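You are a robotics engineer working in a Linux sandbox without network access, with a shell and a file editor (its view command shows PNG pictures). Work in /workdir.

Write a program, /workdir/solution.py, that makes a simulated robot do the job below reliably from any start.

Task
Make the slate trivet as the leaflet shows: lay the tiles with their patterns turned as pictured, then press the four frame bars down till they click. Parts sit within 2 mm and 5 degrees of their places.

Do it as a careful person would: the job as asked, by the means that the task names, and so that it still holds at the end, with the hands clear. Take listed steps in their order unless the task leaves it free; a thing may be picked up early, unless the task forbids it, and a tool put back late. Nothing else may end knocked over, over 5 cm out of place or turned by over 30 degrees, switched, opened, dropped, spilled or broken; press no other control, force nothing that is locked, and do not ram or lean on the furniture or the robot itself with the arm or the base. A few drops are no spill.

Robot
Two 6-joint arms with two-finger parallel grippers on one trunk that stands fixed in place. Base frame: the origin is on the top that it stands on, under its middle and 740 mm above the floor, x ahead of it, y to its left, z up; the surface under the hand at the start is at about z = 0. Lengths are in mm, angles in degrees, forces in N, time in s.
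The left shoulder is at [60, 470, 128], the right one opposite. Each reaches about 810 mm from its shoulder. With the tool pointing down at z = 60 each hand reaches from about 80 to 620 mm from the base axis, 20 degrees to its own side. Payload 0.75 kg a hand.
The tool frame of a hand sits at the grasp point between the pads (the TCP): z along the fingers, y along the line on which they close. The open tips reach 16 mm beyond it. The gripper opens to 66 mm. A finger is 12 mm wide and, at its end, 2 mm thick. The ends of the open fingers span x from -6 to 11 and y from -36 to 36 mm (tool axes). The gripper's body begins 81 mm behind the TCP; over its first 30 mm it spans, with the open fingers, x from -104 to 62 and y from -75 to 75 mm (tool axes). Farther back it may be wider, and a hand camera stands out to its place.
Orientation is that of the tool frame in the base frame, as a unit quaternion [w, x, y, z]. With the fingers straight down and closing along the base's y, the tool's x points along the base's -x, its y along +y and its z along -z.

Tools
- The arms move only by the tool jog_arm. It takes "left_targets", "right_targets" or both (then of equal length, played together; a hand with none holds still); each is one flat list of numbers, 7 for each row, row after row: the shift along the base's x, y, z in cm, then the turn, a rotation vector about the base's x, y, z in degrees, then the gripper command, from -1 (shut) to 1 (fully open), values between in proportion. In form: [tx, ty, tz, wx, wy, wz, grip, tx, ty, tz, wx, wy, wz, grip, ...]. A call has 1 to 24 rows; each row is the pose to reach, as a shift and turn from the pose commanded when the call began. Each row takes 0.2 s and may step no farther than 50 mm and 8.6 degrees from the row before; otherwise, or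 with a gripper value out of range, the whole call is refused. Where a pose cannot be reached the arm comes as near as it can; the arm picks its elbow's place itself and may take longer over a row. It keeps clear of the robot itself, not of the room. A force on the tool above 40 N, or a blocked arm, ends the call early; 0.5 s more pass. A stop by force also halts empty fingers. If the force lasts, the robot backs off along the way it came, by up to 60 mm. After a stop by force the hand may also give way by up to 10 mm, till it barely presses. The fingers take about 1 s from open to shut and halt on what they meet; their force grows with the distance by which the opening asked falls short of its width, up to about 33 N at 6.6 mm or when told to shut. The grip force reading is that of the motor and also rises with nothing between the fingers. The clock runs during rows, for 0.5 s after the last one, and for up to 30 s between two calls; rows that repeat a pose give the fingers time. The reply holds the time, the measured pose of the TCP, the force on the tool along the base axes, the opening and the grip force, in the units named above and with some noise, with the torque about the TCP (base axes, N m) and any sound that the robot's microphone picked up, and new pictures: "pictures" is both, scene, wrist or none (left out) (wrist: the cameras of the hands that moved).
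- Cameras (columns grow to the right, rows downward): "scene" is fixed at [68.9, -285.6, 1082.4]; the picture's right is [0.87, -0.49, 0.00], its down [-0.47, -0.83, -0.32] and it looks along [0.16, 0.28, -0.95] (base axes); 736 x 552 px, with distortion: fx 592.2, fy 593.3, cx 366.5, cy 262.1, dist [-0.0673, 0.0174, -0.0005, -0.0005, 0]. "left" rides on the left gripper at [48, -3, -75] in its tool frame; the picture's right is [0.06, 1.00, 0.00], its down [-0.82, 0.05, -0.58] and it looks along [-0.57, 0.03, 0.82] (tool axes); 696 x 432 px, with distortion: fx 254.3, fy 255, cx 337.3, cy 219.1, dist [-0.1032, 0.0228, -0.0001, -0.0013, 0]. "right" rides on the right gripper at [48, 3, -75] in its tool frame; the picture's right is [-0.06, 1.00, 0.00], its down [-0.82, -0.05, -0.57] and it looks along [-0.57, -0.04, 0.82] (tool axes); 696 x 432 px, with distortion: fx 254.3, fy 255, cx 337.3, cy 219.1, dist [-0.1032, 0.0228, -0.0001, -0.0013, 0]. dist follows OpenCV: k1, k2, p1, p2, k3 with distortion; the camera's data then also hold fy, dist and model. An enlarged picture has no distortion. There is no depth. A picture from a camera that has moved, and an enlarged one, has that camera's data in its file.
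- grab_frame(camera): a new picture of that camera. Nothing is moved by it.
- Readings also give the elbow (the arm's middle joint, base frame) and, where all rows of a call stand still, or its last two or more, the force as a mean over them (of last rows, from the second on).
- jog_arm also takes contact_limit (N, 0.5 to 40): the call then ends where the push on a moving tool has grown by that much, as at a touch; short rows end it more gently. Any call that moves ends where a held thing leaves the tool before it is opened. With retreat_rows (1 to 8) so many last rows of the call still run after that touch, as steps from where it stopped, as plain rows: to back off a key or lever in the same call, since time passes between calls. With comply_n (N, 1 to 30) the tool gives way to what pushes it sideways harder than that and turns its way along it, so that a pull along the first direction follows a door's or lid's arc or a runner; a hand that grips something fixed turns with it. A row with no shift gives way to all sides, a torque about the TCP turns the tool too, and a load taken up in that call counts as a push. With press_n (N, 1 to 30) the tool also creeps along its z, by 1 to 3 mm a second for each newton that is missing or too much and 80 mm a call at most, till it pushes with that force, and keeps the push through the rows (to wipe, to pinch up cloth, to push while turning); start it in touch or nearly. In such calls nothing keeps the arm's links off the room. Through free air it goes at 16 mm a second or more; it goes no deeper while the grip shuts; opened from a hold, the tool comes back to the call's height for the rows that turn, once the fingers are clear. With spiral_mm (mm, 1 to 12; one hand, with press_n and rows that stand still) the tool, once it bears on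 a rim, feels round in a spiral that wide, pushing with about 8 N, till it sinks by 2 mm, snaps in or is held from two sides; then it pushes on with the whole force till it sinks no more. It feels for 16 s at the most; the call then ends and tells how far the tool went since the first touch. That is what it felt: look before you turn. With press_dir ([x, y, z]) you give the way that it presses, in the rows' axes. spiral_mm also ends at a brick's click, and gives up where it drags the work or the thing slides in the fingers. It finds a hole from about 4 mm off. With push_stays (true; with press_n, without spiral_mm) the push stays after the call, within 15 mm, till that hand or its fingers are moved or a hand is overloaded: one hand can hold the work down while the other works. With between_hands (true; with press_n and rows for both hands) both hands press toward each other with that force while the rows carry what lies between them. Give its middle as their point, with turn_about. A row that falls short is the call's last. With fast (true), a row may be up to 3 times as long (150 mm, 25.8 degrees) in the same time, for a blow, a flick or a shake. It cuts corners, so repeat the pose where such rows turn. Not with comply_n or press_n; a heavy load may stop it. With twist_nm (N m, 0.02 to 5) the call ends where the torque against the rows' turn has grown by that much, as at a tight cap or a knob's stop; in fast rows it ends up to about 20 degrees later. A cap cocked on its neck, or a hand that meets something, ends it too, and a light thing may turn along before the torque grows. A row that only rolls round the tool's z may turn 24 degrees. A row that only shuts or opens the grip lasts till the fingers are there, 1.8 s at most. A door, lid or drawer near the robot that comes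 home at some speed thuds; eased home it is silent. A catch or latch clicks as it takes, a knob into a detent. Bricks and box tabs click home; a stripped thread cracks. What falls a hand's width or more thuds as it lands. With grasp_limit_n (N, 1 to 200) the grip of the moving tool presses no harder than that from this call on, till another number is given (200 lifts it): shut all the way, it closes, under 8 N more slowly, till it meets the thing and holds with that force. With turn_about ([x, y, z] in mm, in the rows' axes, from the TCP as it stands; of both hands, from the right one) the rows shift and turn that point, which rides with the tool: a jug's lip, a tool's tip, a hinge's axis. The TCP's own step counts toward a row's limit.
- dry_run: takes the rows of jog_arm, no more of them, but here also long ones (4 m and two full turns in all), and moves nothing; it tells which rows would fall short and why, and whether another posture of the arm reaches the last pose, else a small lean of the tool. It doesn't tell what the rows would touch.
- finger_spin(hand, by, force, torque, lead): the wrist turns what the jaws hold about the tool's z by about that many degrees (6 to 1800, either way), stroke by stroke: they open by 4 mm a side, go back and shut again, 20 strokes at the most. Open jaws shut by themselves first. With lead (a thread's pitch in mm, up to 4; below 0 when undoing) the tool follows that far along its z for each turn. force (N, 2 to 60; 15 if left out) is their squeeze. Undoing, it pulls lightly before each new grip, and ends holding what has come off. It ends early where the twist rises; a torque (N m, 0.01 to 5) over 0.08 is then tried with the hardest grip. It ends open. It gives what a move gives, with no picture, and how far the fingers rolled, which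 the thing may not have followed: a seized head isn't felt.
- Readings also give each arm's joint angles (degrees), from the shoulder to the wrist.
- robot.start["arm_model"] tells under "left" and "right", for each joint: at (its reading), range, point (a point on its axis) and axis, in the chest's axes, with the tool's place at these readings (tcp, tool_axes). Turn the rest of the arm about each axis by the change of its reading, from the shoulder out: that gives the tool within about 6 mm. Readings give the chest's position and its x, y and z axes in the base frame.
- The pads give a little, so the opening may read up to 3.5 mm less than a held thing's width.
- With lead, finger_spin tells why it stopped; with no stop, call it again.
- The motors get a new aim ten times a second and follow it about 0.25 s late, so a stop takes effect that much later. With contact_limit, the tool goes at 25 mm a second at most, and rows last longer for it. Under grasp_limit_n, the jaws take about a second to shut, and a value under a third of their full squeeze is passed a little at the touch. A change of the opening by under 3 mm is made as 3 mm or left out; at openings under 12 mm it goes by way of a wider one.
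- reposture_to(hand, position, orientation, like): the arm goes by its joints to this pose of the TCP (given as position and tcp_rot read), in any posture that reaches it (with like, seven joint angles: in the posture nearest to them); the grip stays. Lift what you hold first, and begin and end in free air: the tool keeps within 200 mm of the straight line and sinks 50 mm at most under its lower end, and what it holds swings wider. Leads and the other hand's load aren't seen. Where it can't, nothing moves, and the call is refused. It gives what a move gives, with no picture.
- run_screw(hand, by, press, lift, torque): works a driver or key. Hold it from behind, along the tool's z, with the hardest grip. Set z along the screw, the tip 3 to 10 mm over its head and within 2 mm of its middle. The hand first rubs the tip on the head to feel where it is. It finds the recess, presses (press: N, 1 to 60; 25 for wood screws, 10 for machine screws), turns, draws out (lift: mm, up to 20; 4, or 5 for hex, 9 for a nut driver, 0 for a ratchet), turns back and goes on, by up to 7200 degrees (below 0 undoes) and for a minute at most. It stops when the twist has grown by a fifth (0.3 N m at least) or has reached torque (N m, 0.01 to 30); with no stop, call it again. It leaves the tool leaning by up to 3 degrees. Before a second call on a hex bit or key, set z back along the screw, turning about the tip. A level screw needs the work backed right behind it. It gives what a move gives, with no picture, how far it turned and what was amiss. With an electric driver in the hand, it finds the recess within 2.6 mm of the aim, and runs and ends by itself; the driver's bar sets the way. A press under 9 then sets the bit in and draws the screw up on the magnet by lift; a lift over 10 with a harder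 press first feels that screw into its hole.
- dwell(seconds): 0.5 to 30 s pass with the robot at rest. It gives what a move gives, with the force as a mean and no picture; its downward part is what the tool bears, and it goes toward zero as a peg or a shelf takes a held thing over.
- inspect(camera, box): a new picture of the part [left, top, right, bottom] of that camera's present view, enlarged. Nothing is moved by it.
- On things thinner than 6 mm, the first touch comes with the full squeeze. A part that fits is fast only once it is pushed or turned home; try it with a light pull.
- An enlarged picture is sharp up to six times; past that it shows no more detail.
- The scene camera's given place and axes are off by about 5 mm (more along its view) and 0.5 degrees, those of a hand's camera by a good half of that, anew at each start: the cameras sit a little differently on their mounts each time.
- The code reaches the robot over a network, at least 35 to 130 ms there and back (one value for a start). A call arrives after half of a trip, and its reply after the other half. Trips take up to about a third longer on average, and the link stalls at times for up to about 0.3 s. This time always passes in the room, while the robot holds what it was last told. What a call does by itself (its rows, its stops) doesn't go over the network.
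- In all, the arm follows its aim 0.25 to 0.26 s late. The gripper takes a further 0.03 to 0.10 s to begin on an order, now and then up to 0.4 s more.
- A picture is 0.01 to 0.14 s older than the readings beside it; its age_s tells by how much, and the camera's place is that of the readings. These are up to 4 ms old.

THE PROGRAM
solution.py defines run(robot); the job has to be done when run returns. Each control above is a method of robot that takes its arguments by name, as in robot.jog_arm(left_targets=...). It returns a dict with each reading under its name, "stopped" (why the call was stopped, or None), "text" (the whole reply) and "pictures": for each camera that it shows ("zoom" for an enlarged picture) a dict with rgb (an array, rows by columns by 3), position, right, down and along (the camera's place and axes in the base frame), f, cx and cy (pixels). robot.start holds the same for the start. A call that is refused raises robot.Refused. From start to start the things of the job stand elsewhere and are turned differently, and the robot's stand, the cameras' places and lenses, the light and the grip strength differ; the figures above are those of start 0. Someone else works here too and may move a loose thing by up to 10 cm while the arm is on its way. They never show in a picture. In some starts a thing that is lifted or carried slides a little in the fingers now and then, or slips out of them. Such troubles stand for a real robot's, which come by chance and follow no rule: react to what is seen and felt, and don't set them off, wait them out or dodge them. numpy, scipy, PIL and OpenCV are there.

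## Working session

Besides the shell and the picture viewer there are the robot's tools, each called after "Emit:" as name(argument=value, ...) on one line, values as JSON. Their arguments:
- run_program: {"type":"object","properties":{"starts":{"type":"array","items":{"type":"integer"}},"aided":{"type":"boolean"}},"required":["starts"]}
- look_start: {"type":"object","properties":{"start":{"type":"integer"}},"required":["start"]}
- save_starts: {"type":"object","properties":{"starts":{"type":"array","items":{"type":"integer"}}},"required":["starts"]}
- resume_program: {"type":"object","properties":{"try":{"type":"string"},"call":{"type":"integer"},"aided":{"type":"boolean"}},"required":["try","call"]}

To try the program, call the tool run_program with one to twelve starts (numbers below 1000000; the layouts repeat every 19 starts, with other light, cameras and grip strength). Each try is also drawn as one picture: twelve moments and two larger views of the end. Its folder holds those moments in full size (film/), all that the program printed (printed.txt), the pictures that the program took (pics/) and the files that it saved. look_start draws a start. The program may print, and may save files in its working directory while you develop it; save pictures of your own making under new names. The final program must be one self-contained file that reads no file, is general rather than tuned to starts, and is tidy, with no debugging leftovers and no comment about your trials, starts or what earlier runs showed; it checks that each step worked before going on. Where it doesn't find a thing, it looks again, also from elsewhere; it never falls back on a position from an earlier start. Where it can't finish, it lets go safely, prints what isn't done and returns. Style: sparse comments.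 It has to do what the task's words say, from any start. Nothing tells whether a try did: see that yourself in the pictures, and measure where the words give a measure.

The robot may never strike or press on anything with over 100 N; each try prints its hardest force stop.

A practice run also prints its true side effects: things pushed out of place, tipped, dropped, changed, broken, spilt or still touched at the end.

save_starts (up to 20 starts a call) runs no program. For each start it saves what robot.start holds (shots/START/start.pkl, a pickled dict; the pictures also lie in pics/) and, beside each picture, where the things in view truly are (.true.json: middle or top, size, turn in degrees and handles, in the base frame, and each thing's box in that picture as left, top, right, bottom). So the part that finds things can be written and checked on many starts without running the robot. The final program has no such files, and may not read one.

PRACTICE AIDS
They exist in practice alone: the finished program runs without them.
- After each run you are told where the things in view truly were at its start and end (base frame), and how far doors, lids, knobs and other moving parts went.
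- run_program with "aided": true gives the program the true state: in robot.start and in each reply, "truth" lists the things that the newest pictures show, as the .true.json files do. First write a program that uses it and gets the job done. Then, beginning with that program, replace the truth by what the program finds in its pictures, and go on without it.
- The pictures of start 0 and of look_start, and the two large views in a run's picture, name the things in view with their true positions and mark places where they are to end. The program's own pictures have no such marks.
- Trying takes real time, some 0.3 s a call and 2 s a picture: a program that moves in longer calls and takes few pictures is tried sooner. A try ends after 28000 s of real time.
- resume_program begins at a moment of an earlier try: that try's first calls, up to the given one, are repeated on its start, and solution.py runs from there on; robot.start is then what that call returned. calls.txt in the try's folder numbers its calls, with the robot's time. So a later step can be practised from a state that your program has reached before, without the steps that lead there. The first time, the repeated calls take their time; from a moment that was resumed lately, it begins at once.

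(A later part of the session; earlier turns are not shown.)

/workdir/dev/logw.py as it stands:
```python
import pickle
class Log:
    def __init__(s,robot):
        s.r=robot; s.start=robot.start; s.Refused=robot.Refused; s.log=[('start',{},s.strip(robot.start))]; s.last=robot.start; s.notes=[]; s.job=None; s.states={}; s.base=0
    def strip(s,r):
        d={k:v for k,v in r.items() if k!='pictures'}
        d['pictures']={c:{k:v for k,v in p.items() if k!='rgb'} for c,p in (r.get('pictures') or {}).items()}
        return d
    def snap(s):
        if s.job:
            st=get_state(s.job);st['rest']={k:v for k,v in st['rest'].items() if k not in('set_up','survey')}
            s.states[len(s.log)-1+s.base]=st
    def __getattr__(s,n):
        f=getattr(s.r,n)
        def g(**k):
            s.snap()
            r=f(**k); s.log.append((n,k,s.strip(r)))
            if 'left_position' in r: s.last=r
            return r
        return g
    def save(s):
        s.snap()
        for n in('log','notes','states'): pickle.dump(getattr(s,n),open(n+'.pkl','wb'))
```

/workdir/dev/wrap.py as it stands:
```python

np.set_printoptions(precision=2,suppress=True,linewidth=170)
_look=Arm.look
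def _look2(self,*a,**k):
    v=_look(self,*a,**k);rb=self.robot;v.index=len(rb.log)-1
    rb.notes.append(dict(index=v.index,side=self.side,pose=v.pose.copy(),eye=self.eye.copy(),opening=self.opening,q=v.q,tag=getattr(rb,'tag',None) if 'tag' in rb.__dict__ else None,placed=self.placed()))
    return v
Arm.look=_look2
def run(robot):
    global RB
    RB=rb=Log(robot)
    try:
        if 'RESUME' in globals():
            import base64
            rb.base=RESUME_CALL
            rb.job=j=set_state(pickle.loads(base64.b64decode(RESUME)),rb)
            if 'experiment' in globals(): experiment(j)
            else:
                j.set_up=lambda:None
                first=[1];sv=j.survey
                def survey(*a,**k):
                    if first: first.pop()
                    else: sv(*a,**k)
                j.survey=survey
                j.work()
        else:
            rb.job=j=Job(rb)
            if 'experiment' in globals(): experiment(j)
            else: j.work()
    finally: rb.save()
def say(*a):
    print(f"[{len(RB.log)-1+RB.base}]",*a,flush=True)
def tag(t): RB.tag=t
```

Emit:
run_program(starts=[0,1,2,3])

```text
start 0: the program ran to its end; ended at 658 s after 393 calls; force stops 0; side effects: none; picture: runs/014_start0/film.png
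truly, at the start (base frame, mm): corner tile middle [373.0, 180.0, 17.0], turned 2.0 degrees; rust tile middle [283.0, 257.0, 17.0], turned -176.0 degrees; rust tile middle [293.0, -262.0, 17.0], turned -88.0 degrees; corner tile middle [396.0, -187.0, 17.0], turned 114.0 degrees; gray tile middle [474.0, 236.0, 17.0], turned 91.0 degrees; half sun tile middle [442.0, -292.0, 17.0], turned -60.0 degrees; half sun tile middle [209.0, 52.0, 17.0], turned -37.0 degrees; gray tile middle [356.0, -272.0, 17.0], turned -90.0 degrees; corner tile middle [467.0, -371.0, 15.0], turned 74.0 degrees; rust tile middle [464.0, 169.0, 17.0], turned 79.0 degrees; rust tile middle [516.0, -288.0, 11.0], turned -1.0 degrees; corner tile middle [373.0, 262.0, 17.0], turned -86.0 degrees; long frame bar middle [212.0, 289.0, 18.0], turned -94.0 degrees; long frame bar middle [223.0, -140.0, 18.0], turned -90.0 degrees; short frame bar middle [487.0, 363.0, 18.0], turned -116.0 degrees; short frame bar middle [333.0, -419.0, 13.0], turned 32.0 degrees
truly, at the end (base frame, mm): corner tile middle [373.0, 180.0, 17.0], turned 2.0 degrees; rust tile middle [329.0, 25.0, 27.0], turned -180.0 degrees; rust tile middle [330.0, -27.0, 27.0], turned -90.0 degrees; corner tile middle [396.0, -187.0, 17.0], turned 114.0 degrees; gray tile middle [474.0, 236.0, 17.0], turned 91.0 degrees; half sun tile middle [381.0, -26.0, 27.0], turned 90.0 degrees; half sun tile middle [381.0, 24.0, 27.0], turned -90.0 degrees; gray tile middle [356.0, -272.0, 17.0], turned -90.0 degrees; corner tile middle [466.0, -373.0, 15.0], turned 75.0 degrees; rust tile middle [432.0, 24.0, 27.0], turned 90.0 degrees; rust tile middle [517.0, -288.0, 11.0], turned 0.0 degrees; corner tile middle [373.0, 262.0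, 17.0], turned -86.0 degrees; long frame bar middle [212.0, 289.0, 18.0], turned -94.0 degrees; long frame bar middle [223.0, -140.0, 18.0], turned -90.0 degrees; short frame bar middle [487.0, 363.0, 18.0], turned -116.0 degrees; short frame bar middle [332.0, -419.0, 13.0], turned 32.0 degrees
3 -0.37 -0.46 -0.78] [0.81 1.32 0.23 0.08 0.08 0.31]
[252] SEAT rust [-1.82  0.4   0.09] [ 0.43 -0.44 -1.75] [-0.82 -2.35 -1.15 -2.68]
[252] TAKE rust left 4.0 [-98.24 258.15  -5.16] 1 grasp [0. 0. 0.] [0. 0. 0.] to [-52.  26.   5.] True
[256]   part rust 0.99 37 [ 0.01 -0.2  -0.07 -2.33 -2.04  1.02] [1.29 0.62 0.25 0.09 0.07 0.31]
[258]   part rust 1.0 37 [-0.01  0.03 -0.02  0.23  0.12  0.3 ] [0.79 0.41 0.21 0.09 0.06 0.22]
[259]   grasp [ 0.23 -0.13  0.07 -0.13  0.13  0.82] [-0.3  0.1 -0.9]
[260]   width 47.0 [ 0.22 -0.13  0.18 -0.32 -0.09  1.02] [-0.9  0.9  0.1]
[264]   hold 0.97 29 [ 0.09  0.6  -0.   -0.47  0.1   0.36] [0.35 0.35 0.17 0.09 0.08 0.21] 47.0
[264]   base 0.93 86 [ 0.35 -0.32  0.07 -0.71  1.15 -0.41] [0.15 0.27 0.04 0.15 0.17 0.15]
[267]   hold 1.0 29 [-0.35 -0.89  0.03  0.13 -0.    0.18] [0.36 0.36 0.17 0.08 0.08 0.2 ] 47.0
[267]   base 0.98 67 [ 0.49 -0.29  0.1  -0.23  0.75 -0.42] [0.18 0.26 0.04 0.08 0.15 0.2 ]
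[269]   inward [ 1. -1.  0.]
[269]   above [ 2.66  2.72 -0.12 -3.13  2.8   7.01] [ 1.4 -1.7 -0.6]
[270]   down [ 2.63  2.37  0.41 -2.26  2.41  3.72] [-0.7  0.5 11.4]
[271]   slid [ 2.66  2.49 -0.12  0.68 -0.2   2.07] [-6.3  8.8  5.4]
[272]   relaxed [ 2.78  2.6  -0.11  0.36  0.24  2.49] [-1.7  2.4 -0.7]
[276]   base 0.94 147 [ 0.24 -0.08 -0.03 -0.32  0.72 -0.49] [0.12 0.13 0.04 0.1  0.13 0.13]
[276]   part rust 1.0 37 [ 0.15 -1.08  0.06  0.44  0.62 -0.43] [1.1  0.56 0.25 0.1  0.07 0.29]
[279]   base 0.91 132 [ 0.16  0.05 -0.04 -0.7   0.11  0.01] [0.15 0.18 0.05 0.17 0.13 0.12]
[279]   part rust 1.0 37 [-0.66  0.88  0.02 -0.11 -0.02  1.23] [0.55 1.09 0.25 0.07 0.1  0.29]
[279] SEAT rust [-0.98  0.18 -0.04] [0.27 0.53 0.33] [ 0.82 -0.    0.67 -0.16]
[307] survey ['corner', 'corner', 'corner', 'corner', 'gray', 'gray', 'long', 'long', 'rust', 'rust', 'rust', 'short', 'short', 'sun', 'sun']
[307] TROUBLE a rust piece had to be looked for
[335] survey ['corner', 'corner', 'corner', 'corner', 'gray', 'gray', 'long', 'long', 'rust', 'rust', 'rust', 'short', 'short', 'sun', 'sun']
[335] TROUBLE a rust piece had to be looked for
[363] survey ['corner', 'corner', 'corner', 'corner', 'gray', 'gray', 'long', 'long', 'rust', 'rust', 'rust', 'short', 'short', 'sun', 'sun']
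[363] TROUBLE a rust piece had to be looked for
[391] survey ['corner', 'corner', 'corner', 'corner', 'gray', 'gray', 'long', 'long', 'rust', 'rust', 'rust', 'short', 'short', 'sun', 'sun']
[391] TROUBLE a rust piece had to be looked for
[393] END ['rust', 'gray', 'corner']

start 1: the program ran to its end; ended at 1256 s after 710 calls; force stops 1, the hardest at 40 N; side effects: none; picture: runs/014_start1/film.png
truly, at the start (base frame, mm): corner tile middle [273.0, 180.0, 17.0], turned 2.0 degrees; rust tile middle [184.0, 319.0, 17.0], turned -153.0 degrees; rust tile middle [193.0, -262.0, 17.0], turned -88.0 degrees; corner tile middle [229.0, -400.0, 5.0], turned -95.0 degrees; gray tile middle [353.0, 262.0, 17.0], turned -87.0 degrees; half sun tile middle [393.0, -302.0, 17.0], turned 109.0 degrees; half sun tile middle [181.0, 191.0, 17.0], turned 88.0 degrees; gray tile middle [193.0, -180.0, 17.0], turned -93.0 degrees; corner tile middle [283.0, -252.0, 17.0], turned 105.0 degrees; rust tile middle [380.0, 190.0, 17.0], turned 23.0 degrees; rust tile middle [312.0, -398.0, 5.0], turned 28.0 degrees; corner tile middle [273.0, 262.0, 17.0], turned -86.0 degrees; long frame bar middle [118.0, 197.0, 18.0], turned 95.0 degrees; long frame bar middle [123.0, -140.0, 18.0], turned -90.0 degrees; short frame bar middle [353.0, 387.0, 13.0], turned 106.0 degrees; short frame bar middle [310.0, -201.0, 18.0], turned -90.0 degrees
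truly, at the end (base frame, mm): corner tile middle [231.0, 77.0, 27.0], turned -90.0 degrees; rust tile middle [232.0, 27.0, 27.0], turned -180.0 degrees; rust tile middle [232.0, -25.0, 27.0], turned -90.0 degrees; corner tile middle [232.0, -76.0, 27.0], turned 0.0 degrees; gray tile middle [282.0, 78.0, 27.0], turned -90.0 degrees; half sun tile middle [283.0, 27.0, 27.0], turned -90.0 degrees; half sun tile middle [283.0, -24.0, 27.0], turned 90.0 degrees; gray tile middle [286.0, -76.0, 29.0], turned -90.0 degrees; corner tile middle [334.0, -77.0, 27.0], turned 90.0 degrees; rust tile middle [334.0, 27.0, 27.0], turned 0.0 degrees; rust tile middle [334.0, -25.0, 27.0], turned 90.0 degrees; corner tile middle [333.0, 78.0, 27.0], turned -180.0 degrees; long frame bar middle [118.0, 197.0, 18.0], turned 95.0 degrees; long frame bar middle [124.0, -140.0, 18.0], turned -90.0 degrees; short frame bar middle [282.0, 114.0, 28.0], turned -90.0 degrees; short frame bar middle [283.0, -112.0, 28.0], turned -90.0 degrees
rue
[657]   part short 1.0 32 [ 0.04 -0.01 -0.03  0.92 -0.74 -0.91] [0.99 0.37 0.08 0.12 0.11 0.42]
[660]   grasp [-0.07 -0.07  0.37  0.5  -0.33  0.13] [ 0.6 -1.4  0.1]
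[661]   width 15.5 [-0.07 -0.07  0.37  0.4  -0.33  0.13] [ 0.3  0.  -0.9]
[663]   hold 0.87 31 [-0.02 -0.33 -0.32  0.07 -0.04 -0.27] [0.4  0.38 0.08 0.16 0.07 0.41] 15.5
[663]   base 0.88 97 [ 0.05 -0.15 -0.2  -0.47  0.16 -0.36] [0.29 0.34 0.12 0.27 0.13 0.54]
[666]   hold 0.97 31 [ 0.    0.37  0.13 -0.35 -0.01  0.51] [0.4  0.37 0.07 0.12 0.06 0.38] 15.5
[666]   base 0.72 81 [-0.32 -0.42  0.1  -0.8  -0.11 -1.04] [0.32 0.35 0.11 0.19 0.12 0.59]
[667]   above [ 0.09 -0.34 14.68  0.09 -0.01 14.54]
[668]   down [-0.19  0.07  4.02 -0.19 -0.13  4.32] [ 0.7 -0.2  0.3]
[674]   base 1.0 71 [-0.3  -0.14 -0.14 -0.7  -0.37  0.53] [0.37 0.2  0.05 0.43 0.53 0.34]
[674]   part short 0.99 77 [-0.99  0.07  0.27 -0.32 -0.42 -1.32] [0.82 0.53 0.16 0.2  0.12 0.3 ]
[674] PEGS short [-0.32 -0.18  0.61 -0.32 -0.66  0.75]
[677]   press 2 [-0.11 -0.24  0.12 -0.7   0.17  1.88] [-3.   4.5 17.1] 0
[678]   press 6 [-0.27 -0.23  0.12 -0.6   0.04  1.9 ] [-1.8  1.8 20.2] 0
[679]   press 10 [-0.27 -0.24  0.12 -0.5   0.14  1.8 ] [-0.8  0.6 23.5] 0
[680]   press 14 [-0.26 -0.24 -0.04 -0.41  0.15  1.8 ] [-0.2 -0.2 31.6] 0
[684]   base 1.0 88 [-0.3   0.11 -0.07 -0.56 -0.28  0.41] [0.35 0.16 0.05 0.32 0.49 0.31]
[684]   part short 0.98 77 [ 0.42  0.25  0.03  0.25 -0.05 -0.06] [0.87 0.54 0.17 0.2  0.13 0.3 ]
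[684] PEGS short [-0.07 -0.2   0.34 -0.07 -0.74  0.9 ]
[687]   press 2 [ 0.28  0.07  0.04 -0.38  0.81  1.77] [-1.   2.7 13.6] 0
[688]   press 6 [-0.04 -0.08  0.03 -0.25  0.72  1.74] [-1.9  1.5 18.9] 0
[689]   press 10 [-0.05 -0.24  0.02 -0.12  0.7   1.76] [-0.2  2.1 20.6] 0
[690]   press 14 [-0.05 -0.24  0.02 -0.12  0.8   1.76] [-0.3  0.9 28.6] 0
[694]   base 0.97 109 [-0.21  0.29  0.   -0.28  0.25  0.28] [0.35 0.15 0.06 0.3  0.51 0.31]
[694]   part short 0.99 77 [ 0.    0.   -0.02  0.18 -0.02  0.13] [0.86 0.55 0.16 0.2  0.12 0.31]
[694] PEGS short [ 0.11 -0.24  0.46  0.12 -0.74  1.03]
[698]   press 2 [ 0.12 -0.16 -0.09 -1.07  0.78  2.14] [-1.6  1.1 12.6] 0
[699]   press 6 [-0.05 -0.32 -0.09 -0.94  0.82  2.09] [-0.3  1.2 20.1] 0
[700]   press 10 [-0.05 -0.32 -0.09 -0.94  0.82  2.09] [-0.9  0.5 24.9] 0
[701]   press 14 [-0.05 -0.32 -0.09 -0.84  0.82  1.99] [-0.6 -0.1 31.8] 0
[703] TROUBLE the bar does not click
[708] found again short [ 0.93  0.46 -1.5 ]
[708] TROUBLE no short piece can be reached
[710] END ['short', 'long']

start 2: the program ran to its end; ended at 957 s after 514 calls; force stops 0; side effects: none; picture: runs/014_start2/film.png
truly, at the start (base frame, mm): corner tile middle [323.0, 230.0, 17.0], turned 2.0 degrees; rust tile middle [243.0, 312.0, 17.0], turned -93.0 degrees; rust tile middle [411.0, -284.0, 17.0], turned -86.0 degrees; corner tile middle [323.0, -130.0, 17.0], turned -92.0 degrees; gray tile middle [428.0, 317.0, 17.0], turned -111.0 degrees; half sun tile middle [403.0, -212.0, 17.0], turned -178.0 degrees; half sun tile middle [243.0, 230.0, 17.0], turned -89.0 degrees; gray tile middle [243.0, -130.0, 17.0], turned -93.0 degrees; corner tile middle [323.0, -212.0, 17.0], turned 88.0 degrees; rust tile middle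 [392.0, 232.0, 17.0], turned 112.0 degrees; rust tile middle [403.0, -130.0, 17.0], turned -91.0 degrees; corner tile middle [323.0, 312.0, 17.0], turned -86.0 degrees; long frame bar middle [118.0, 220.0, 6.0], turned 90.0 degrees; long frame bar middle [166.0, -120.0, 18.0], turned 93.0 degrees; short frame bar middle [392.0, 402.0, 18.0], turned -84.0 degrees; short frame bar middle [239.0, -313.0, 18.0], turned -110.0 degrees
truly, at the end (base frame, mm): corner tile middle [280.0, 127.0, 27.0], turned -90.0 degrees; rust tile middle [281.0, 76.0, 27.0], turned -90.0 degrees; rust tile middle [384.0, 24.0, 27.0], turned -90.0 degrees; corner tile middle [280.0, -27.0, 27.0], turned 0.0 degrees; gray tile middle [332.0, 127.0, 27.0], turned -90.0 degrees; half sun tile middle [332.0, 25.0, 27.0], turned 90.0 degrees; half sun tile middle [333.0, 75.0, 27.0], turned -90.0 degrees; gray tile middle [332.0, -27.0, 27.0], turned -90.0 degrees; corner tile middle [384.0, -28.0, 27.0], turned 90.0 degrees; rust tile middle [384.0, 75.0, 27.0], turned 90.0 degrees; rust tile middle [281.0, 24.0, 27.0], turned -90.0 degrees; corner tile middle [384.0, 127.0, 27.0], turned 180.0 degrees; long frame bar middle [118.0, 220.0, 6.0], turned 90.0 degrees; long frame bar middle [166.0, -120.0, 18.0], turned 93.0 degrees; short frame bar middle [392.0, 402.0, 18.0], turned -84.0 degrees; short frame bar middle [239.0, -313.0, 18.0], turned -111.0 degrees
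 0.22 -0.23  0.34] [-1.31 -0.    0.68  1.98]
[460]   touch [-0.22 -0.1  -0.02 -0.96 -1.66  0.94] [-3.2 -3.4  9.1] [ 0.44 -0.9   0.  ]
[461]   drag [ 0.24 -0.25  0.23  0.26 -0.57  0.16] [3.3 7.9 5.7]
[462]   drag [ 0.09 -0.07  0.15  1.09 -2.98  0.49] [-1.4  4.1  4.1]
[466]   base 0.89 131 [-0.37 -0.2   0.09 -0.26 -0.   -0.61] [0.17 0.16 0.06 0.15 0.15 0.16]
[466]   part corner 1.0 50 [ 1.92  2.09 -0.05  0.46  0.36  1.76] [0.94 0.49 0.23 0.13 0.07 0.33]
[470]   base 0.91 118 [ 0.17 -0.58  0.12  0.13  0.16  0.2 ] [0.16 0.22 0.08 0.18 0.17 0.21]
[470]   part corner 1.0 50 [-0.06 -1.21 -0.04  0.5  -0.71  0.38] [0.53 0.97 0.23 0.07 0.12 0.32]
[470] SEAT corner [ 2.08  1.76 -0.04] [ 0.39 -0.25  0.36] [-1.25  0.22  0.49  1.96]
[473]   touch [ 0.05 -0.01 -0.03 -0.94 -0.88  1.22] [0.5 0.1 9.2] [ 0.29 -0.96  0.  ]
[474]   drag [ 0.23 -0.23  0.52  0.44 -1.44  0.47] [3.3 7.2 3.3]
[478]   base 0.96 125 [ 0.14 -0.56  0.1  -0.07 -0.37  0.01] [0.16 0.2  0.08 0.18 0.18 0.18]
[478]   part corner 1.0 50 [ 1.79  1.   -0.06  0.93 -0.39  2.25] [0.58 1.03 0.23 0.07 0.12 0.32]
[482]   base 0.9 123 [-0.3  -0.17  0.04 -0.25  0.23 -0.41] [0.17 0.16 0.06 0.15 0.15 0.16]
[482]   part corner 0.98 50 [ 0.17  1.04 -0.07 -0.46  0.83 -0.34] [0.92 0.48 0.24 0.14 0.07 0.32]
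[482] SEAT corner [ 2.18  1.64 -0.09] [ 0.38 -0.28  0.29] [-1.31  0.06  0.51  1.88]
[485]   touch [-0.   -0.1  -0.12 -0.21  0.13  0.99] [-0.6  0.6 14.6] [ 0.24 -0.97  0.  ]
[486]   drag [ 0.08 -0.08  0.07  0.39 -0.36  0.19] [0.3 3.2 7. ]
[487]   drag [ 0.24 -0.25  0.15  0.23 -0.73  0.27] [-0.4  4.4  8.4]
[488]   drag [-0.06  0.1   0.16  2.07 -4.55  0.22] [-3.7  0.5  6.5]
[492]   base 0.88 113 [-0.33 -0.03 -0.02  0.13  0.3  -0.37] [0.17 0.16 0.07 0.13 0.12 0.15]
[492]   part corner 0.99 50 [ 1.38  1.53 -0.14  0.56  0.24  1.51] [0.88 0.46 0.22 0.13 0.07 0.29]
[496]   base 0.88 143 [ 0.17 -0.34  0.07 -0.29 -0.19  0.19] [0.15 0.2  0.08 0.18 0.18 0.19]
[496]   part corner 1.0 50 [ 0.41 -0.68  0.06  0.49 -0.58  0.72] [0.56 1.01 0.24 0.08 0.12 0.34]
[496] SEAT corner [ 1.98  1.41 -0.1 ] [ 0.49 -0.26  0.45] [-0.97  0.21  0.69  1.87]
[499]   touch [ 0.2   0.11 -0.32 -1.58 -0.97  0.76] [0.6 1.9 9.4] [-0.32 -0.95  0.  ]
[500]   drag [ 0.46 -0.01 -0.21 -0.83 -2.23  0.76] [3.1 5.  3.4]
[502] TROUBLE the tile does not settle in its pocket
[509] found again corner [-0.76 -0.9   4.6 ]
[509] TROUBLE no corner piece can be reached
[510] TROUBLE no corner piece can be reached
[511] TROUBLE no corner piece can be reached
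[514] END ['corner']

start 3: the program ran to its end; ended at 1294 s after 713 calls; force stops 0; side effects: none; picture: runs/014_start3/film.png
truly, at the start (base frame, mm): corner tile middle [323.0, 130.0, 17.0], turned 2.0 degrees; rust tile middle [243.0, 212.0, 17.0], turned -93.0 degrees; rust tile middle [457.0, -316.0, 13.0], turned -161.0 degrees; corner tile middle [339.0, -232.0, 17.0], turned 1.0 degrees; gray tile middle [403.0, 212.0, 17.0], turned -87.0 degrees; half sun tile middle [242.0, -217.0, 17.0], turned 36.0 degrees; half sun tile middle [243.0, 130.0, 17.0], turned -89.0 degrees; gray tile middle [270.0, -465.0, 5.0], turned -99.0 degrees; corner tile middle [448.0, -393.0, 16.0], turned 4.0 degrees; rust tile middle [431.0, 145.0, 17.0], turned 77.0 degrees; rust tile middle [428.0, -241.0, 17.0], turned 12.0 degrees; corner tile middle [323.0, 212.0, 17.0], turned -86.0 degrees; long frame bar middle [173.0, 90.0, 18.0], turned -90.0 degrees; long frame bar middle [151.0, -200.0, 18.0], turned -91.0 degrees; short frame bar middle [392.0, 289.0, 18.0], turned 75.0 degrees; short frame bar middle [262.0, -385.0, 18.0], turned 88.0 degrees
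truly, at the end (base frame, mm): corner tile middle [280.0, 26.0, 27.0], turned -90.0 degrees; rust tile middle [281.0, -25.0, 27.0], turned -90.0 degrees; rust tile middle [281.0, -77.0, 27.0], turned -180.0 degrees; corner tile middle [281.0, -128.0, 27.0], turned 0.0 degrees; gray tile middle [333.0, 26.0, 27.0], turned -90.0 degrees; half sun tile middle [332.0, -76.0, 27.0], turned 90.0 degrees; half sun tile middle [332.0, -25.0, 27.0], turned -90.0 degrees; gray tile middle [332.0, -127.0, 27.0], turned -90.0 degrees; corner tile middle [383.0, -128.0, 27.0], turned 90.0 degrees; rust tile middle [384.0, -25.0, 27.0], turned 0.0 degrees; rust tile middle [383.0, -76.0, 27.0], turned 90.0 degrees; corner tile middle [384.0, 26.0, 27.0], turned 180.0 degrees; long frame bar middle [245.0, -51.0, 28.0], turned -90.0 degrees; long frame bar middle [247.0, -51.0, 40.0], turned -90.0 degrees; short frame bar middle [332.0, 62.0, 28.0], turned 90.0 degrees; short frame bar middle [332.0, -164.0, 28.0], turned 90.0 degrees
8  0.11 -1.26 14.24]
[644]   above [-2.01  0.24 13.37 -0.52  0.24 13.77]
[645]   above [ 0.95  0.19 14.09 -0.24  0.2  13.56]
[646]   down [ 0.77  0.61 15.04  0.44  0.64 11.98] [-2.5 -5.2 19.9]
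[647]   seek [ 0.73  0.63 14.72  0.37  0.66 11.41] [-2.2 -5.  22.2]
[648]   seek [ 0.73  0.89 15.09  0.38  0.93 11.29] [-1.5 -6.2 23.4]
[649]   seek [ 0.73  0.99 15.09  0.38  1.03 11.29] [-2.2 -2.6 19.3]
[650]   seek [ 0.54  0.99 15.1   0.44  1.03 11.29] [-1.3 -2.1 17.4]
[656]   base 0.85 130 [ 0.47  0.32  0.13 -0.96 -0.01  0.77] [0.15 0.35 0.06 0.5  0.3  0.3 ]
[656]   part long 0.78 36 [-1.04  0.57  0.15 -0.45  1.09  8.42] [2.77 0.8  0.27 0.89 0.27 0.48]
[656] PEGS long [-0.68  1.08  8.85 -0.21  1.11 11.98]
[656] TROUBLE the bar is not on its pegs
[664] TAKE long left 7.3 [-83.17   0.64  13.  ] 87 grasp [ -0.   127.28 127.28] [48.   2.5  0. ] to [-146.  180.    0.] False
[671] TAKE long left 0.0 [-87.38   2.1   17.5 ] 4 grasp [  0.   0. 180.] [48. -0.  0.] to [-88.45   0.     6.  ] True
[677]   part long 0.96 26 [-0.13 -0.07  0.18  0.03  0.01 -0.4 ] [0.99 0.34 0.1  0.11 0.15 0.46]
[679]   grasp [ 0.34  0.04 -0.08 -1.95  1.5  -0.41] [ 0.2 -1.  -0.2]
[680]   width 15.5 [ 0.35  0.03  0.09 -1.76  1.4  -0.21] [-1.4  3.7  0.4]
[683]   hold 0.85 20 [-0.    0.3   0.21  0.34  0.15  0.42] [0.4  1.09 0.11 0.18 0.08 0.64] 15.5
[683]   base 1.0 40 [-0.08  0.28  0.15 -2.3  -0.84  1.74] [0.36 0.29 0.14 0.38 0.25 0.5 ]
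[686]   hold 0.95 19 [ 0.02  0.19 -0.    0.51 -0.11  0.54] [0.4  1.11 0.12 0.21 0.08 0.64] 15.5
[686]   base 0.78 91 [-0.27 -0.33 -0.03 -0.25 -0.36 -1.28] [0.32 0.22 0.11 0.2  0.15 0.38]
[687]   above [-1.78 -1.91 16.06 -1.16 -1.9  18.22]
[688]   above [ 1.13  0.56 14.75  0.86  0.56 14.22]
[689]   above [-0.93 -0.74 14.15 -0.79 -0.74 14.84]
[690]   above [-0.34  0.16 14.44 -0.15  0.16 14.15]
[691]   down [ 0.96 -0.91 10.1   1.01 -0.91 11.53] [-2.   3.3 14.8]
[692]   seek [ 1.04 -1.19  9.88  1.01 -1.17 12.54] [ 0.4 -0.1 12.4]
[693]   seek [ 1.05 -1.19  9.69  0.98 -1.16 13.08] [ 0.1 -2.3  6.7]
[694]   seek [ 1.08 -1.23  9.73  0.99 -1.19 13.36] [ 0.2 -1.   6.5]
[695]   seek [ 0.98 -1.23  9.73  0.89 -1.19 13.36] [ 1.1 -3.8  7.3]
[701]   base 0.78 231 [ 0.2   0.26  0.02 -0.79 -1.51  0.59] [0.13 0.31 0.04 0.44 0.27 0.25]
[701]   part long 0.97 92 [ 0.41 -3.59 -0.14  2.41 -1.02 10.53] [0.68 0.28 0.09 0.3  0.09 0.18]
[701] PEGS long [ 2.6  -1.02 13.16  2.22 -1.02 11.9 ]
[701] TROUBLE the bar is not on its pegs
[711] found again long [  6.96   2.31 -10.51]
[713] END ['long']
```

```bash
cd /workdir/dev; wc -l p?.py *.py | head -40; ls /workdir/runs; cat mk.sh
```

```text
    79 p1.py
   162 p2.py
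   107 p3.py
   222 p4.py
   199 p5.py
   127 p6.py
   608 p7.py
    31 pl.py
     3 R.py
     9 a1.py
    33 a2.py
    26 a3.py
    26 e1.py
     9 e2.py
    44 e3.py
     4 ed.py
    13 f1.py
    40 f2.py
    37 f3.py
    20 g0.py
    80 g1.py
    25 g2.py
    67 g3.py
    19 g4.py
    32 lib.py
    23 logw.py
    79 p1.py
   162 p2.py
   107 p3.py
   222 p4.py
   199 p5.py
   127 p6.py
   608 p7.py
    31 pl.py
    14 plot.py
    15 replay.py
     3 res.py
    16 s1.py
    18 state.py
    13 t1.py
002_start1
003_start7
004_start7
005_start10
006_start10
007_start10
008_start3
009_start3
010_start6
011_start15
012_start15
013_start15
013_start4
014_start0
014_start1
014_start2
014_start3
cd /workdir/dev; cat p1.py p2.py p3.py p4.py p5.py p6.py p7.py logw.py state.py $@ wrap.py > ../solution.py; python3 -m py_compile ../solution.py
```

```bash
cd /workdir/dev; cat p1.py p2.py p3.py
```

```text
"""Lays the tiles of the slate trivet and presses its frame bars home.

Every part is found in pictures by fitting its edges. The hand cameras measure the
part and the base together, so that the soft arms' errors drop out.
"""
import itertools

import cv2
import numpy as np
from scipy.spatial.transform import Rotation

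X, Y, Z = np.eye(3)


# ---------------------------------------------------------------- poses

def pose(turn=(0, 0, 0), shift=(0, 0, 0)):
    """4x4 pose from a rotation vector in degrees and a shift in mm."""
    T = np.eye(4)
    T[:3, :3] = cv2.Rodrigues(np.radians(np.asarray(turn, float)))[0]
    T[:3, 3] = shift
    return T


def shifted(x=0.0, y=0.0, z=0.0):
    return pose(shift=(x, y, z))


def frame(axes, origin):
    """The pose whose x, y and z axes are nearest to those given."""
    u, _, vt = np.linalg.svd(np.array(axes, float).T)
    T = pose(shift=origin)
    T[:3, :3] = u @ vt
    return T


def inv(T):
    U = np.eye(4)
    U[:3, :3] = T[:3, :3].T
    U[:3, 3] = -T[:3, :3].T @ T[:3, 3]
    return U


def apply(T, points):
    return np.asarray(points, float) @ T[:3, :3].T + T[:3, 3]


def turn_of(T):
    return Rotation.from_matrix(T[:3, :3]).as_rotvec(degrees=True)


def gap(A, B):
    """Turn and shift, in the common frame's axes, that lead from pose A to pose B."""
    return turn_of(B[:3, :3] @ A[:3, :3].T), B[:3, 3] - A[:3, 3]


def about(point, turn, shift=(0, 0, 0)):
    return pose(shift=np.add(point, shift)) @ pose(turn) @ pose(shift=np.negative(point))


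def heading(T):
    return np.degrees(np.arctan2(T[1, 0], T[0, 0]))


def lean(T):
    return np.degrees(np.arccos(np.clip(T[2, 2], -1, 1)))


def wrap(angle, period=360.0):
    return (angle + period / 2) % period - period / 2


def length(v):
    return np.linalg.norm(v, axis=-1)


def unit(v):
    return v / (length(v)[..., None] + 1e-12)


# ---------------------------------------------------------------- edge fitting

class View:
    """One picture with its lens; `given` is the camera's pose as the robot reports it."""

    def __init__(self, picture):
        self.rgb = cv2.GaussianBlur(picture["rgb"].astype(np.float32), (0, 0), 0.7)
        self.size = np.array(self.rgb.shape[1::-1])
        self.focal = np.array([picture["f"], picture.get("fy", picture["f"])])
        self.centre = np.array([picture["cx"], picture["cy"]])
        self.dist = picture.get("dist")
        self.given = frame([picture[k] for k in ("right", "down", "along")], picture["position"])
        self.pose, self.q = self.given, None
        self.clear = np.ones(self.rgb.shape[:2], np.uint8)

    def pixels(self, points):
        xy = np.clip(points[..., :2] / np.maximum(points[..., 2:], 1.0), -20, 20)
        if self.dist is not None:
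            k1, k2, p1, p2, k3 = self.dist
            x, y = xy[..., 0], xy[..., 1]
            r = x * x + y * y
            g = 1 + r * (k1 + r * (k2 + r * k3))
            xy = np.stack([x * g + 2 * p1 * x * y + p2 * (r + 2 * x * x),
                           y * g + 2 * p2 * x * y + p1 * (r + 2 * y * y)], -1)
        return np.clip(xy * self.focal + self.centre, -2e4, 2e4)

    def colours(self, uv):
        maps = uv.reshape(len(uv), -1, 2).astype(np.float32)
        out = cv2.remap(self.rgb, maps, None, cv2.INTER_LINEAR, borderMode=cv2.BORDER_REPLICATE)
        return out.reshape(*uv.shape[:-1], 3)

    def shows(self, uv):
        inside = ((uv > 2) & (uv < self.size - 3)).all(-1)
        at = np.clip(np.rint(uv), 0, self.size - 1).astype(int)
        return inside & (self.clear[at[..., 1], at[..., 0]] > 0)

    def cover(self, points, margin):
        """Marks the outline of these points (camera frame), grown by margin px, as hidden."""
        hull = cv2.convexHull(np.rint(self.pixels(points)).astype(np.int32))
        cv2.fillConvexPoly(self.clear, hull, 0)
        cv2.polylines(self.clear, [hull], True, 0, max(1, int(2 * margin)))

    def flat(self, xs, ys, z):
        """The plane at height z as seen from above: its colours, and where it shows."""
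        grid = np.stack([*np.meshgrid(xs, ys, indexing="ij"), np.full((len(xs), len(ys)), z)], -1)
        points = apply(inv(self.pose), grid)
        uv = self.pixels(points)
        return self.colours(uv), self.shows(uv) & (points[..., 2] > 0.4 * length(points))


ANY, DARK, LIGHT = np.zeros(3), np.full(3, -0.58), np.full(3, 0.58)
WHITE, WOOD = np.array([0.0, 0.35, 0.94]), np.array([0.9, -0.3, -0.3])


def edge(a, b, outward, step, colour=ANY, weight=1.0, plain=False):
    """Short pieces of the line a-b, with the colour's step inward and whether the inside is plain."""
    a, b = np.asarray(a, float), np.asarray(b, float)
    n = max(1, int(round(length(b - a) / step)))
    middles = a + (np.arange(n)[:, None] + 0.5) / n * (b - a)
    rest = np.r_[0.45 * (b - a) / n, outward, colour, weight, plain]
    return np.hstack([middles, np.tile(rest, (n, 1))])


def unhidden(points, boxes):
    """Which points the camera sees past the boxes, each given as (pose, size) in its frame."""
    seen = np.ones(len(points), bool)
    for T, size in boxes:
        start = inv(T)[:3, 3]
        ray = apply(inv(T), points - 0.5 * unit(points)) - start
        ray[abs(ray) < 1e-9] = 1e-9
        half = size / 2 + 0.6 * (X + Y)
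        a, b = (-half - start) / ray, (half - start) / ray
        near, far = np.minimum(a, b).max(1), np.maximum(a, b).min(1)
        seen &= ~((near < far) & (near < 1) & (far > 0))
    return seen


def edge_peaks(view, middle, span, normal, colour, plain, reach, count):
    """Offsets along each normal, and strengths, of the sharpest colour steps within reach."""
    offsets = np.arange(-np.ceil(reach.max()) - 2, np.ceil(reach.max()) + 2.1)
    line = middle[:, None] + offsets[:, None] * normal[:, None]
    strip = line[:, None] + np.linspace(-1, 1, 7)[:, None, None] * span[:, None, None]
    profile = view.colours(strip).mean(1)
    step = profile[:, :-2] - profile[:, 2:]
    signed = (step * colour[:, None]).sum(2)
    slope = np.where(colour.any(1)[:, None], signed, length(step))
    level = profile[:, 1:-1].mean(2)
    slope = slope * (130 / (level + 30)) ** 0.5
    a, b, c = slope[:, :-2], slope[:, 1:-1], slope[:, 2:]
    where = offsets[2:-2] + 0.5 * (a - c) / np.minimum(a - 2 * b + c, -1e-6)
    peak = (b >= a) & (b > c) & (abs(where) <= reach[:, None]) & view.shows(line[:, 2:-2])
    height = np.where(peak, np.maximum(b - 4, 0), 0)
    best = np.argsort(-height, 1)[:, :count]
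    height = np.take_along_axis(height, best, 1)
    where = np.clip(np.take_along_axis(where, best, 1), -999, 999)
    spots = middle[:, None, None] + (where[..., None] - (3, 7, 11))[..., None] * normal[:, None, None]
    inside = view.colours(spots[:, None] + np.linspace(-1, 1, 3)[:, None, None, None] * span[:, None, None, None]).mean(1)
    patchy = length(inside[:, :, 1:] - inside[:, :, :1]).max(2) * plain[:, None]
    return where, height / (height + 14) * (0.35 + 0.65 / (1 + (patchy / 20) ** 4))


class Fit:
    """A fitted pose, the share of its edges that the picture bears out, and its spread."""

    def __init__(self, T, support=0.0, pieces=0, spread=None, score=0.0):
        self.T, self.support, self.pieces, self.score = T, support, pieces, score
        self.spread = np.full(6, 99.0) if spread is None else spread


def fit(view, T, model, doubt, pivot=(0, 0, 0), boxes=(), tries=150):
    """Fits a model's pose T in the camera frame, starting from many guesses at once.

    model(eye) gives the edges seen from eye. doubt is the spread of T: turns about the
    pivot and shifts, in the model's axes. boxes (camera frame) may hide edges.
    """
    doubt = np.asarray(doubt, float)
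    rng = np.random.default_rng(0)
    moved, result = np.zeros(6), Fit(T)
    for scale, starts in ((1.0, tries), (0.25, tries // 4), (0.0, 1)):
        now = T @ about(pivot, moved[:3], moved[3:])
        pieces = model(inv(now)[:3, 3])
        points = apply(now, pieces[:, :3])
        middle = view.pixels(points)
        span = view.pixels(apply(now, pieces[:, :3] + pieces[:, 3:6])) - middle
        keep = (points[:, 2] > 25) & (length(span) > 0.8) & unhidden(points, boxes)
        keep &= view.shows(middle + span) & view.shows(middle - span)
        if keep.sum() < 8:
            return Fit(now)
        pieces, middle, span = pieces[keep], middle[keep], span[keep]
        normal = unit(span) @ np.array([[0.0, 1.0], [-1.0, 0.0]])
        outward = view.pixels(apply(now, pieces[:, :3] + 0.5 * pieces[:, 6:9])) - middle
        normal *= np.where((normal * outward).sum(1) < 0, -1, 1)[:, None]
        J = np.stack([((view.pixels(apply(T @ about(pivot, d[:3], d[3:]), pieces[:, :3])) - middle)
                       * normal).sum(1) / 0.01 for d in moved + 0.01 * np.eye(6)], 1)
        sway = np.minimum(scale * length(J * doubt), 28.0)
        where, strength = edge_peaks(view, middle, span, normal, pieces[:, 9:12], pieces[:, 13],
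                                     2.5 * sway + 3.0, 6 if scale else 2)
        weight = pieces[:, 12]
        guesses = rng.normal(size=(starts, 6)) * doubt * scale
        guesses[0] = 0
        widths = np.geomspace(np.full(len(J), 0.8), 0.8 + 0.45 * sway, 12 if scale else 5)[::-1]
        for width in widths:
            miss = where - (guesses @ J.T)[..., None]
            near = strength * np.exp(-0.5 * (miss / width[:, None]) ** 2)
            share = near / (near.sum(2, keepdims=True) + 0.15)
            trust = share.sum(2) * weight / width ** 2
            pull = (share * miss).sum(2) * weight / width ** 2
            stiffness = np.einsum("sn,ni,nj->sij", trust, J, J, optimize=True) + np.diag(doubt ** -2.0)
            push = pull @ J - (guesses + moved) / doubt ** 2
            guesses = guesses + np.linalg.solve(stiffness, push[..., None])[..., 0]
        miss = where - (guesses @ J.T)[..., None]
        near = (strength * np.exp(-0.5 * (miss / (1.0 + 0.04 * sway[:, None])) ** 2)).max(2)
        scores = (np.log1p(near / 0.15) - 0.7) @ weight - 0.5 * (((guesses + moved) / doubt) ** 2).sum(1)
        best = scores.argmax()
        moved = moved + guesses[best]
        result = Fit(T @ about(pivot, moved[:3], moved[3:]),
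                     (near[best] > 0.15) @ weight / weight.sum(), len(J),
                     np.sqrt(np.diag(np.linalg.inv(stiffness[best]))), scores[best])
        result.dbg = (pieces, middle, normal, where, strength, miss[best], near[best])  # DEV
    return result



# ---------------------------------------------------------------- the things
# World frame: origin in the middle of the base's top face, x away from the robot, z up.
# Hand frame: origin between the fingertips, z up the fingers, y along the jaws, camera at -x.

PITCH, RIB_WIDTH, RIB_TOP = 52.0, 2.45, 3.0
BASE = np.array([193.0, 245.0])
MAT_TOP, TABLE_TOP = -10.0, -22.0
MAT = np.array([(-187.0, -364.0), (112.0, 364.0)])
PEG_RADIUS, PEG_TOP, HOLE_RADIUS = 3.5, 11.0, 3.8
PEGS = {"short": (50.6, 114.4), "long": (88.45, 86.0)}
HOLES = {"short": 50.6, "long": 86.0}
TILE = np.array([48.0, 48.0, 10.0])
SIZES = {"sun": TILE, "rust": TILE, "gray": TILE, "corner": TILE,
         "short": np.array([157.0, 17.0, 12.0]), "long": np.array([243.0, 17.0, 12.0])}
SIGNS = list(itertools.product((-1, 1), repeat=2))
CORNERS = np.array(list(itertools.product((-0.5, 0.5), repeat=3)))
PEG_FEET = np.array([(a * x, b * y, 0.0) for x, y in PEGS.values() for a, b in SIGNS])


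def base_edges(eye):
    found = []
    for axis, (n, m) in enumerate(((3, 4), (4, 3))):
        u, v = np.eye(3)[axis], np.eye(3)[1 - axis]
        for i, j, s in itertools.product(range(n + 1), range(m), (-1, 1)):
            across = (i - n / 2) * PITCH + s * RIB_WIDTH / 2
            c = u * across + v * (j - (m - 1) / 2) * PITCH + Z * RIB_TOP
            facing = (eye[axis] - across) * s > 0
            found.append(edge(c - 21 * v, c + 21 * v, s * u, 10, WHITE, 0.5 if facing else 1.0))
        for s in (-1, 1):
            c, half = s * u * BASE[axis] / 2, BASE[1 - axis] / 2 - 28
            if (eye - c) @ u * s < 0:
                found.append(edge(c - half * v, c + half * v, s * u, 10, WOOD))
    for foot, s in itertools.product(PEG_FEET, (-1, 1)):
        side = s * unit(np.cross(Z, eye - foot))
        c = foot + side * PEG_RADIUS
        found.append(edge(c + Z, c + 7 * Z, side, 3, DARK))
    return np.vstack(found)


def polygon(corners, colour, step):
    corners = np.asarray(corners, float)
    return np.vstack([edge(a, b, unit(np.cross(b - a, Z)), step, colour)
                      for a, b in zip(corners, np.roll(corners, -1, 0))])


def arc(centre, radius, angles):
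    return [np.add(centre, (radius * np.cos(a), radius * np.sin(a), 0)) for a in np.radians(angles)]


# The patterns end 1 mm short of the sides named with them, and stand in for those sides.
PATTERNS = {"sun": (polygon(arc((23, 0, 5), 17.2, np.linspace(90, 270, 9)), DARK, 6), X),
            "corner": (polygon([(23, 23, 5), (-23, 23, 5), (23, -23, 5)], LIGHT, 6), X + Y)}


def part_edges(kind, eye):
    half, found, bordered = SIZES[kind] / 2, [], ANY
    if kind in PATTERNS:
        pattern, bordered = PATTERNS[kind]
        found.append(pattern)
    for axis, (a, b) in itertools.product(range(3), SIGNS):
        along, u, v = np.eye(3)[axis], a * np.eye(3)[(axis + 1) % 3], b * np.eye(3)[(axis + 2) % 3]
        c = (u + v) * half
        top = c[2] * eye[2] > 0
        if max(unit(eye - c) @ u, unit(eye - c) @ v) > 0.02 and not (top and c @ bordered > 0):
            reach = along * (half - 1.5)
            found.append(edge(c - reach, c + reach, u + v, 5 + half[axis] / 20, ANY,
                              1.0 if top else 0.35, top and kind not in HOLES))
    if kind in HOLES and abs(unit(eye)[2]) > 0.3:
        for s in (-1, 1):
            centre = s * HOLES[kind], 0, np.sign(eye[2]) * half[2]
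            found.append(polygon(arc(centre, HOLE_RADIUS * 1.05, range(0, 360, 45)), DARK, 9))
    return np.vstack(found)


def trivet_edges(laid, eye):
    found = [base_edges(eye)]
    for part in laid:
        pieces = part_edges(part.kind, apply(inv(part.T), eye))
        pieces = pieces[pieces[:, 12] == 1]
        pieces[:, :9] = (pieces[:, :9].reshape(-1, 3) @ part.T[:3, :3].T).reshape(-1, 9)
        pieces[:, :3] += part.T[:3, 3]
        pieces[:, 12] = 0.4
        found.append(pieces)
    return np.vstack(found)


def finger_edges(opening):
    found = []
    for s in (-1, 1):
        far, near = np.array([5.03, s * opening / 2, 0]), np.array([-5.03, s * opening / 2, 0])
        outer = near + s * 1.1 * Y
        up_far, up_outer = np.array([0.263, s * 0.051, 1]), np.array([-0.208, s * 0.415, 1])
        found += [edge(near + 0.8 * X, far - 0.8 * X, -Z, 2.4, DARK, 2.0),
                  edge(far + up_far, far + 16 * up_far, X, 3, DARK),
                  edge(outer + up_outer, outer + 19 * up_outer, -X - Z, 3, DARK)]
    return np.vstack(found)


BLADE = np.array([(-5, 0, 0), (5, 0, 0), (-5, 1.2, 0), (5, 1.2, 0),
                  (-17, 25, 57), (-17, 3, 57), (20, 2.8, 56), (20, 25, 56)], float)
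KNUCKLE = np.array([(-19, 6, 58), (-21, 38, 59), (-8, 60, 76), (20, 2.8, 56), (18, 4, 85), (18, 60, 85)])


def finger_shapes(opening):
    return [(shape + Y * opening / 2) * (1, s, 1) for shape in (BLADE, KNUCKLE) for s in (-1, 1)]
```

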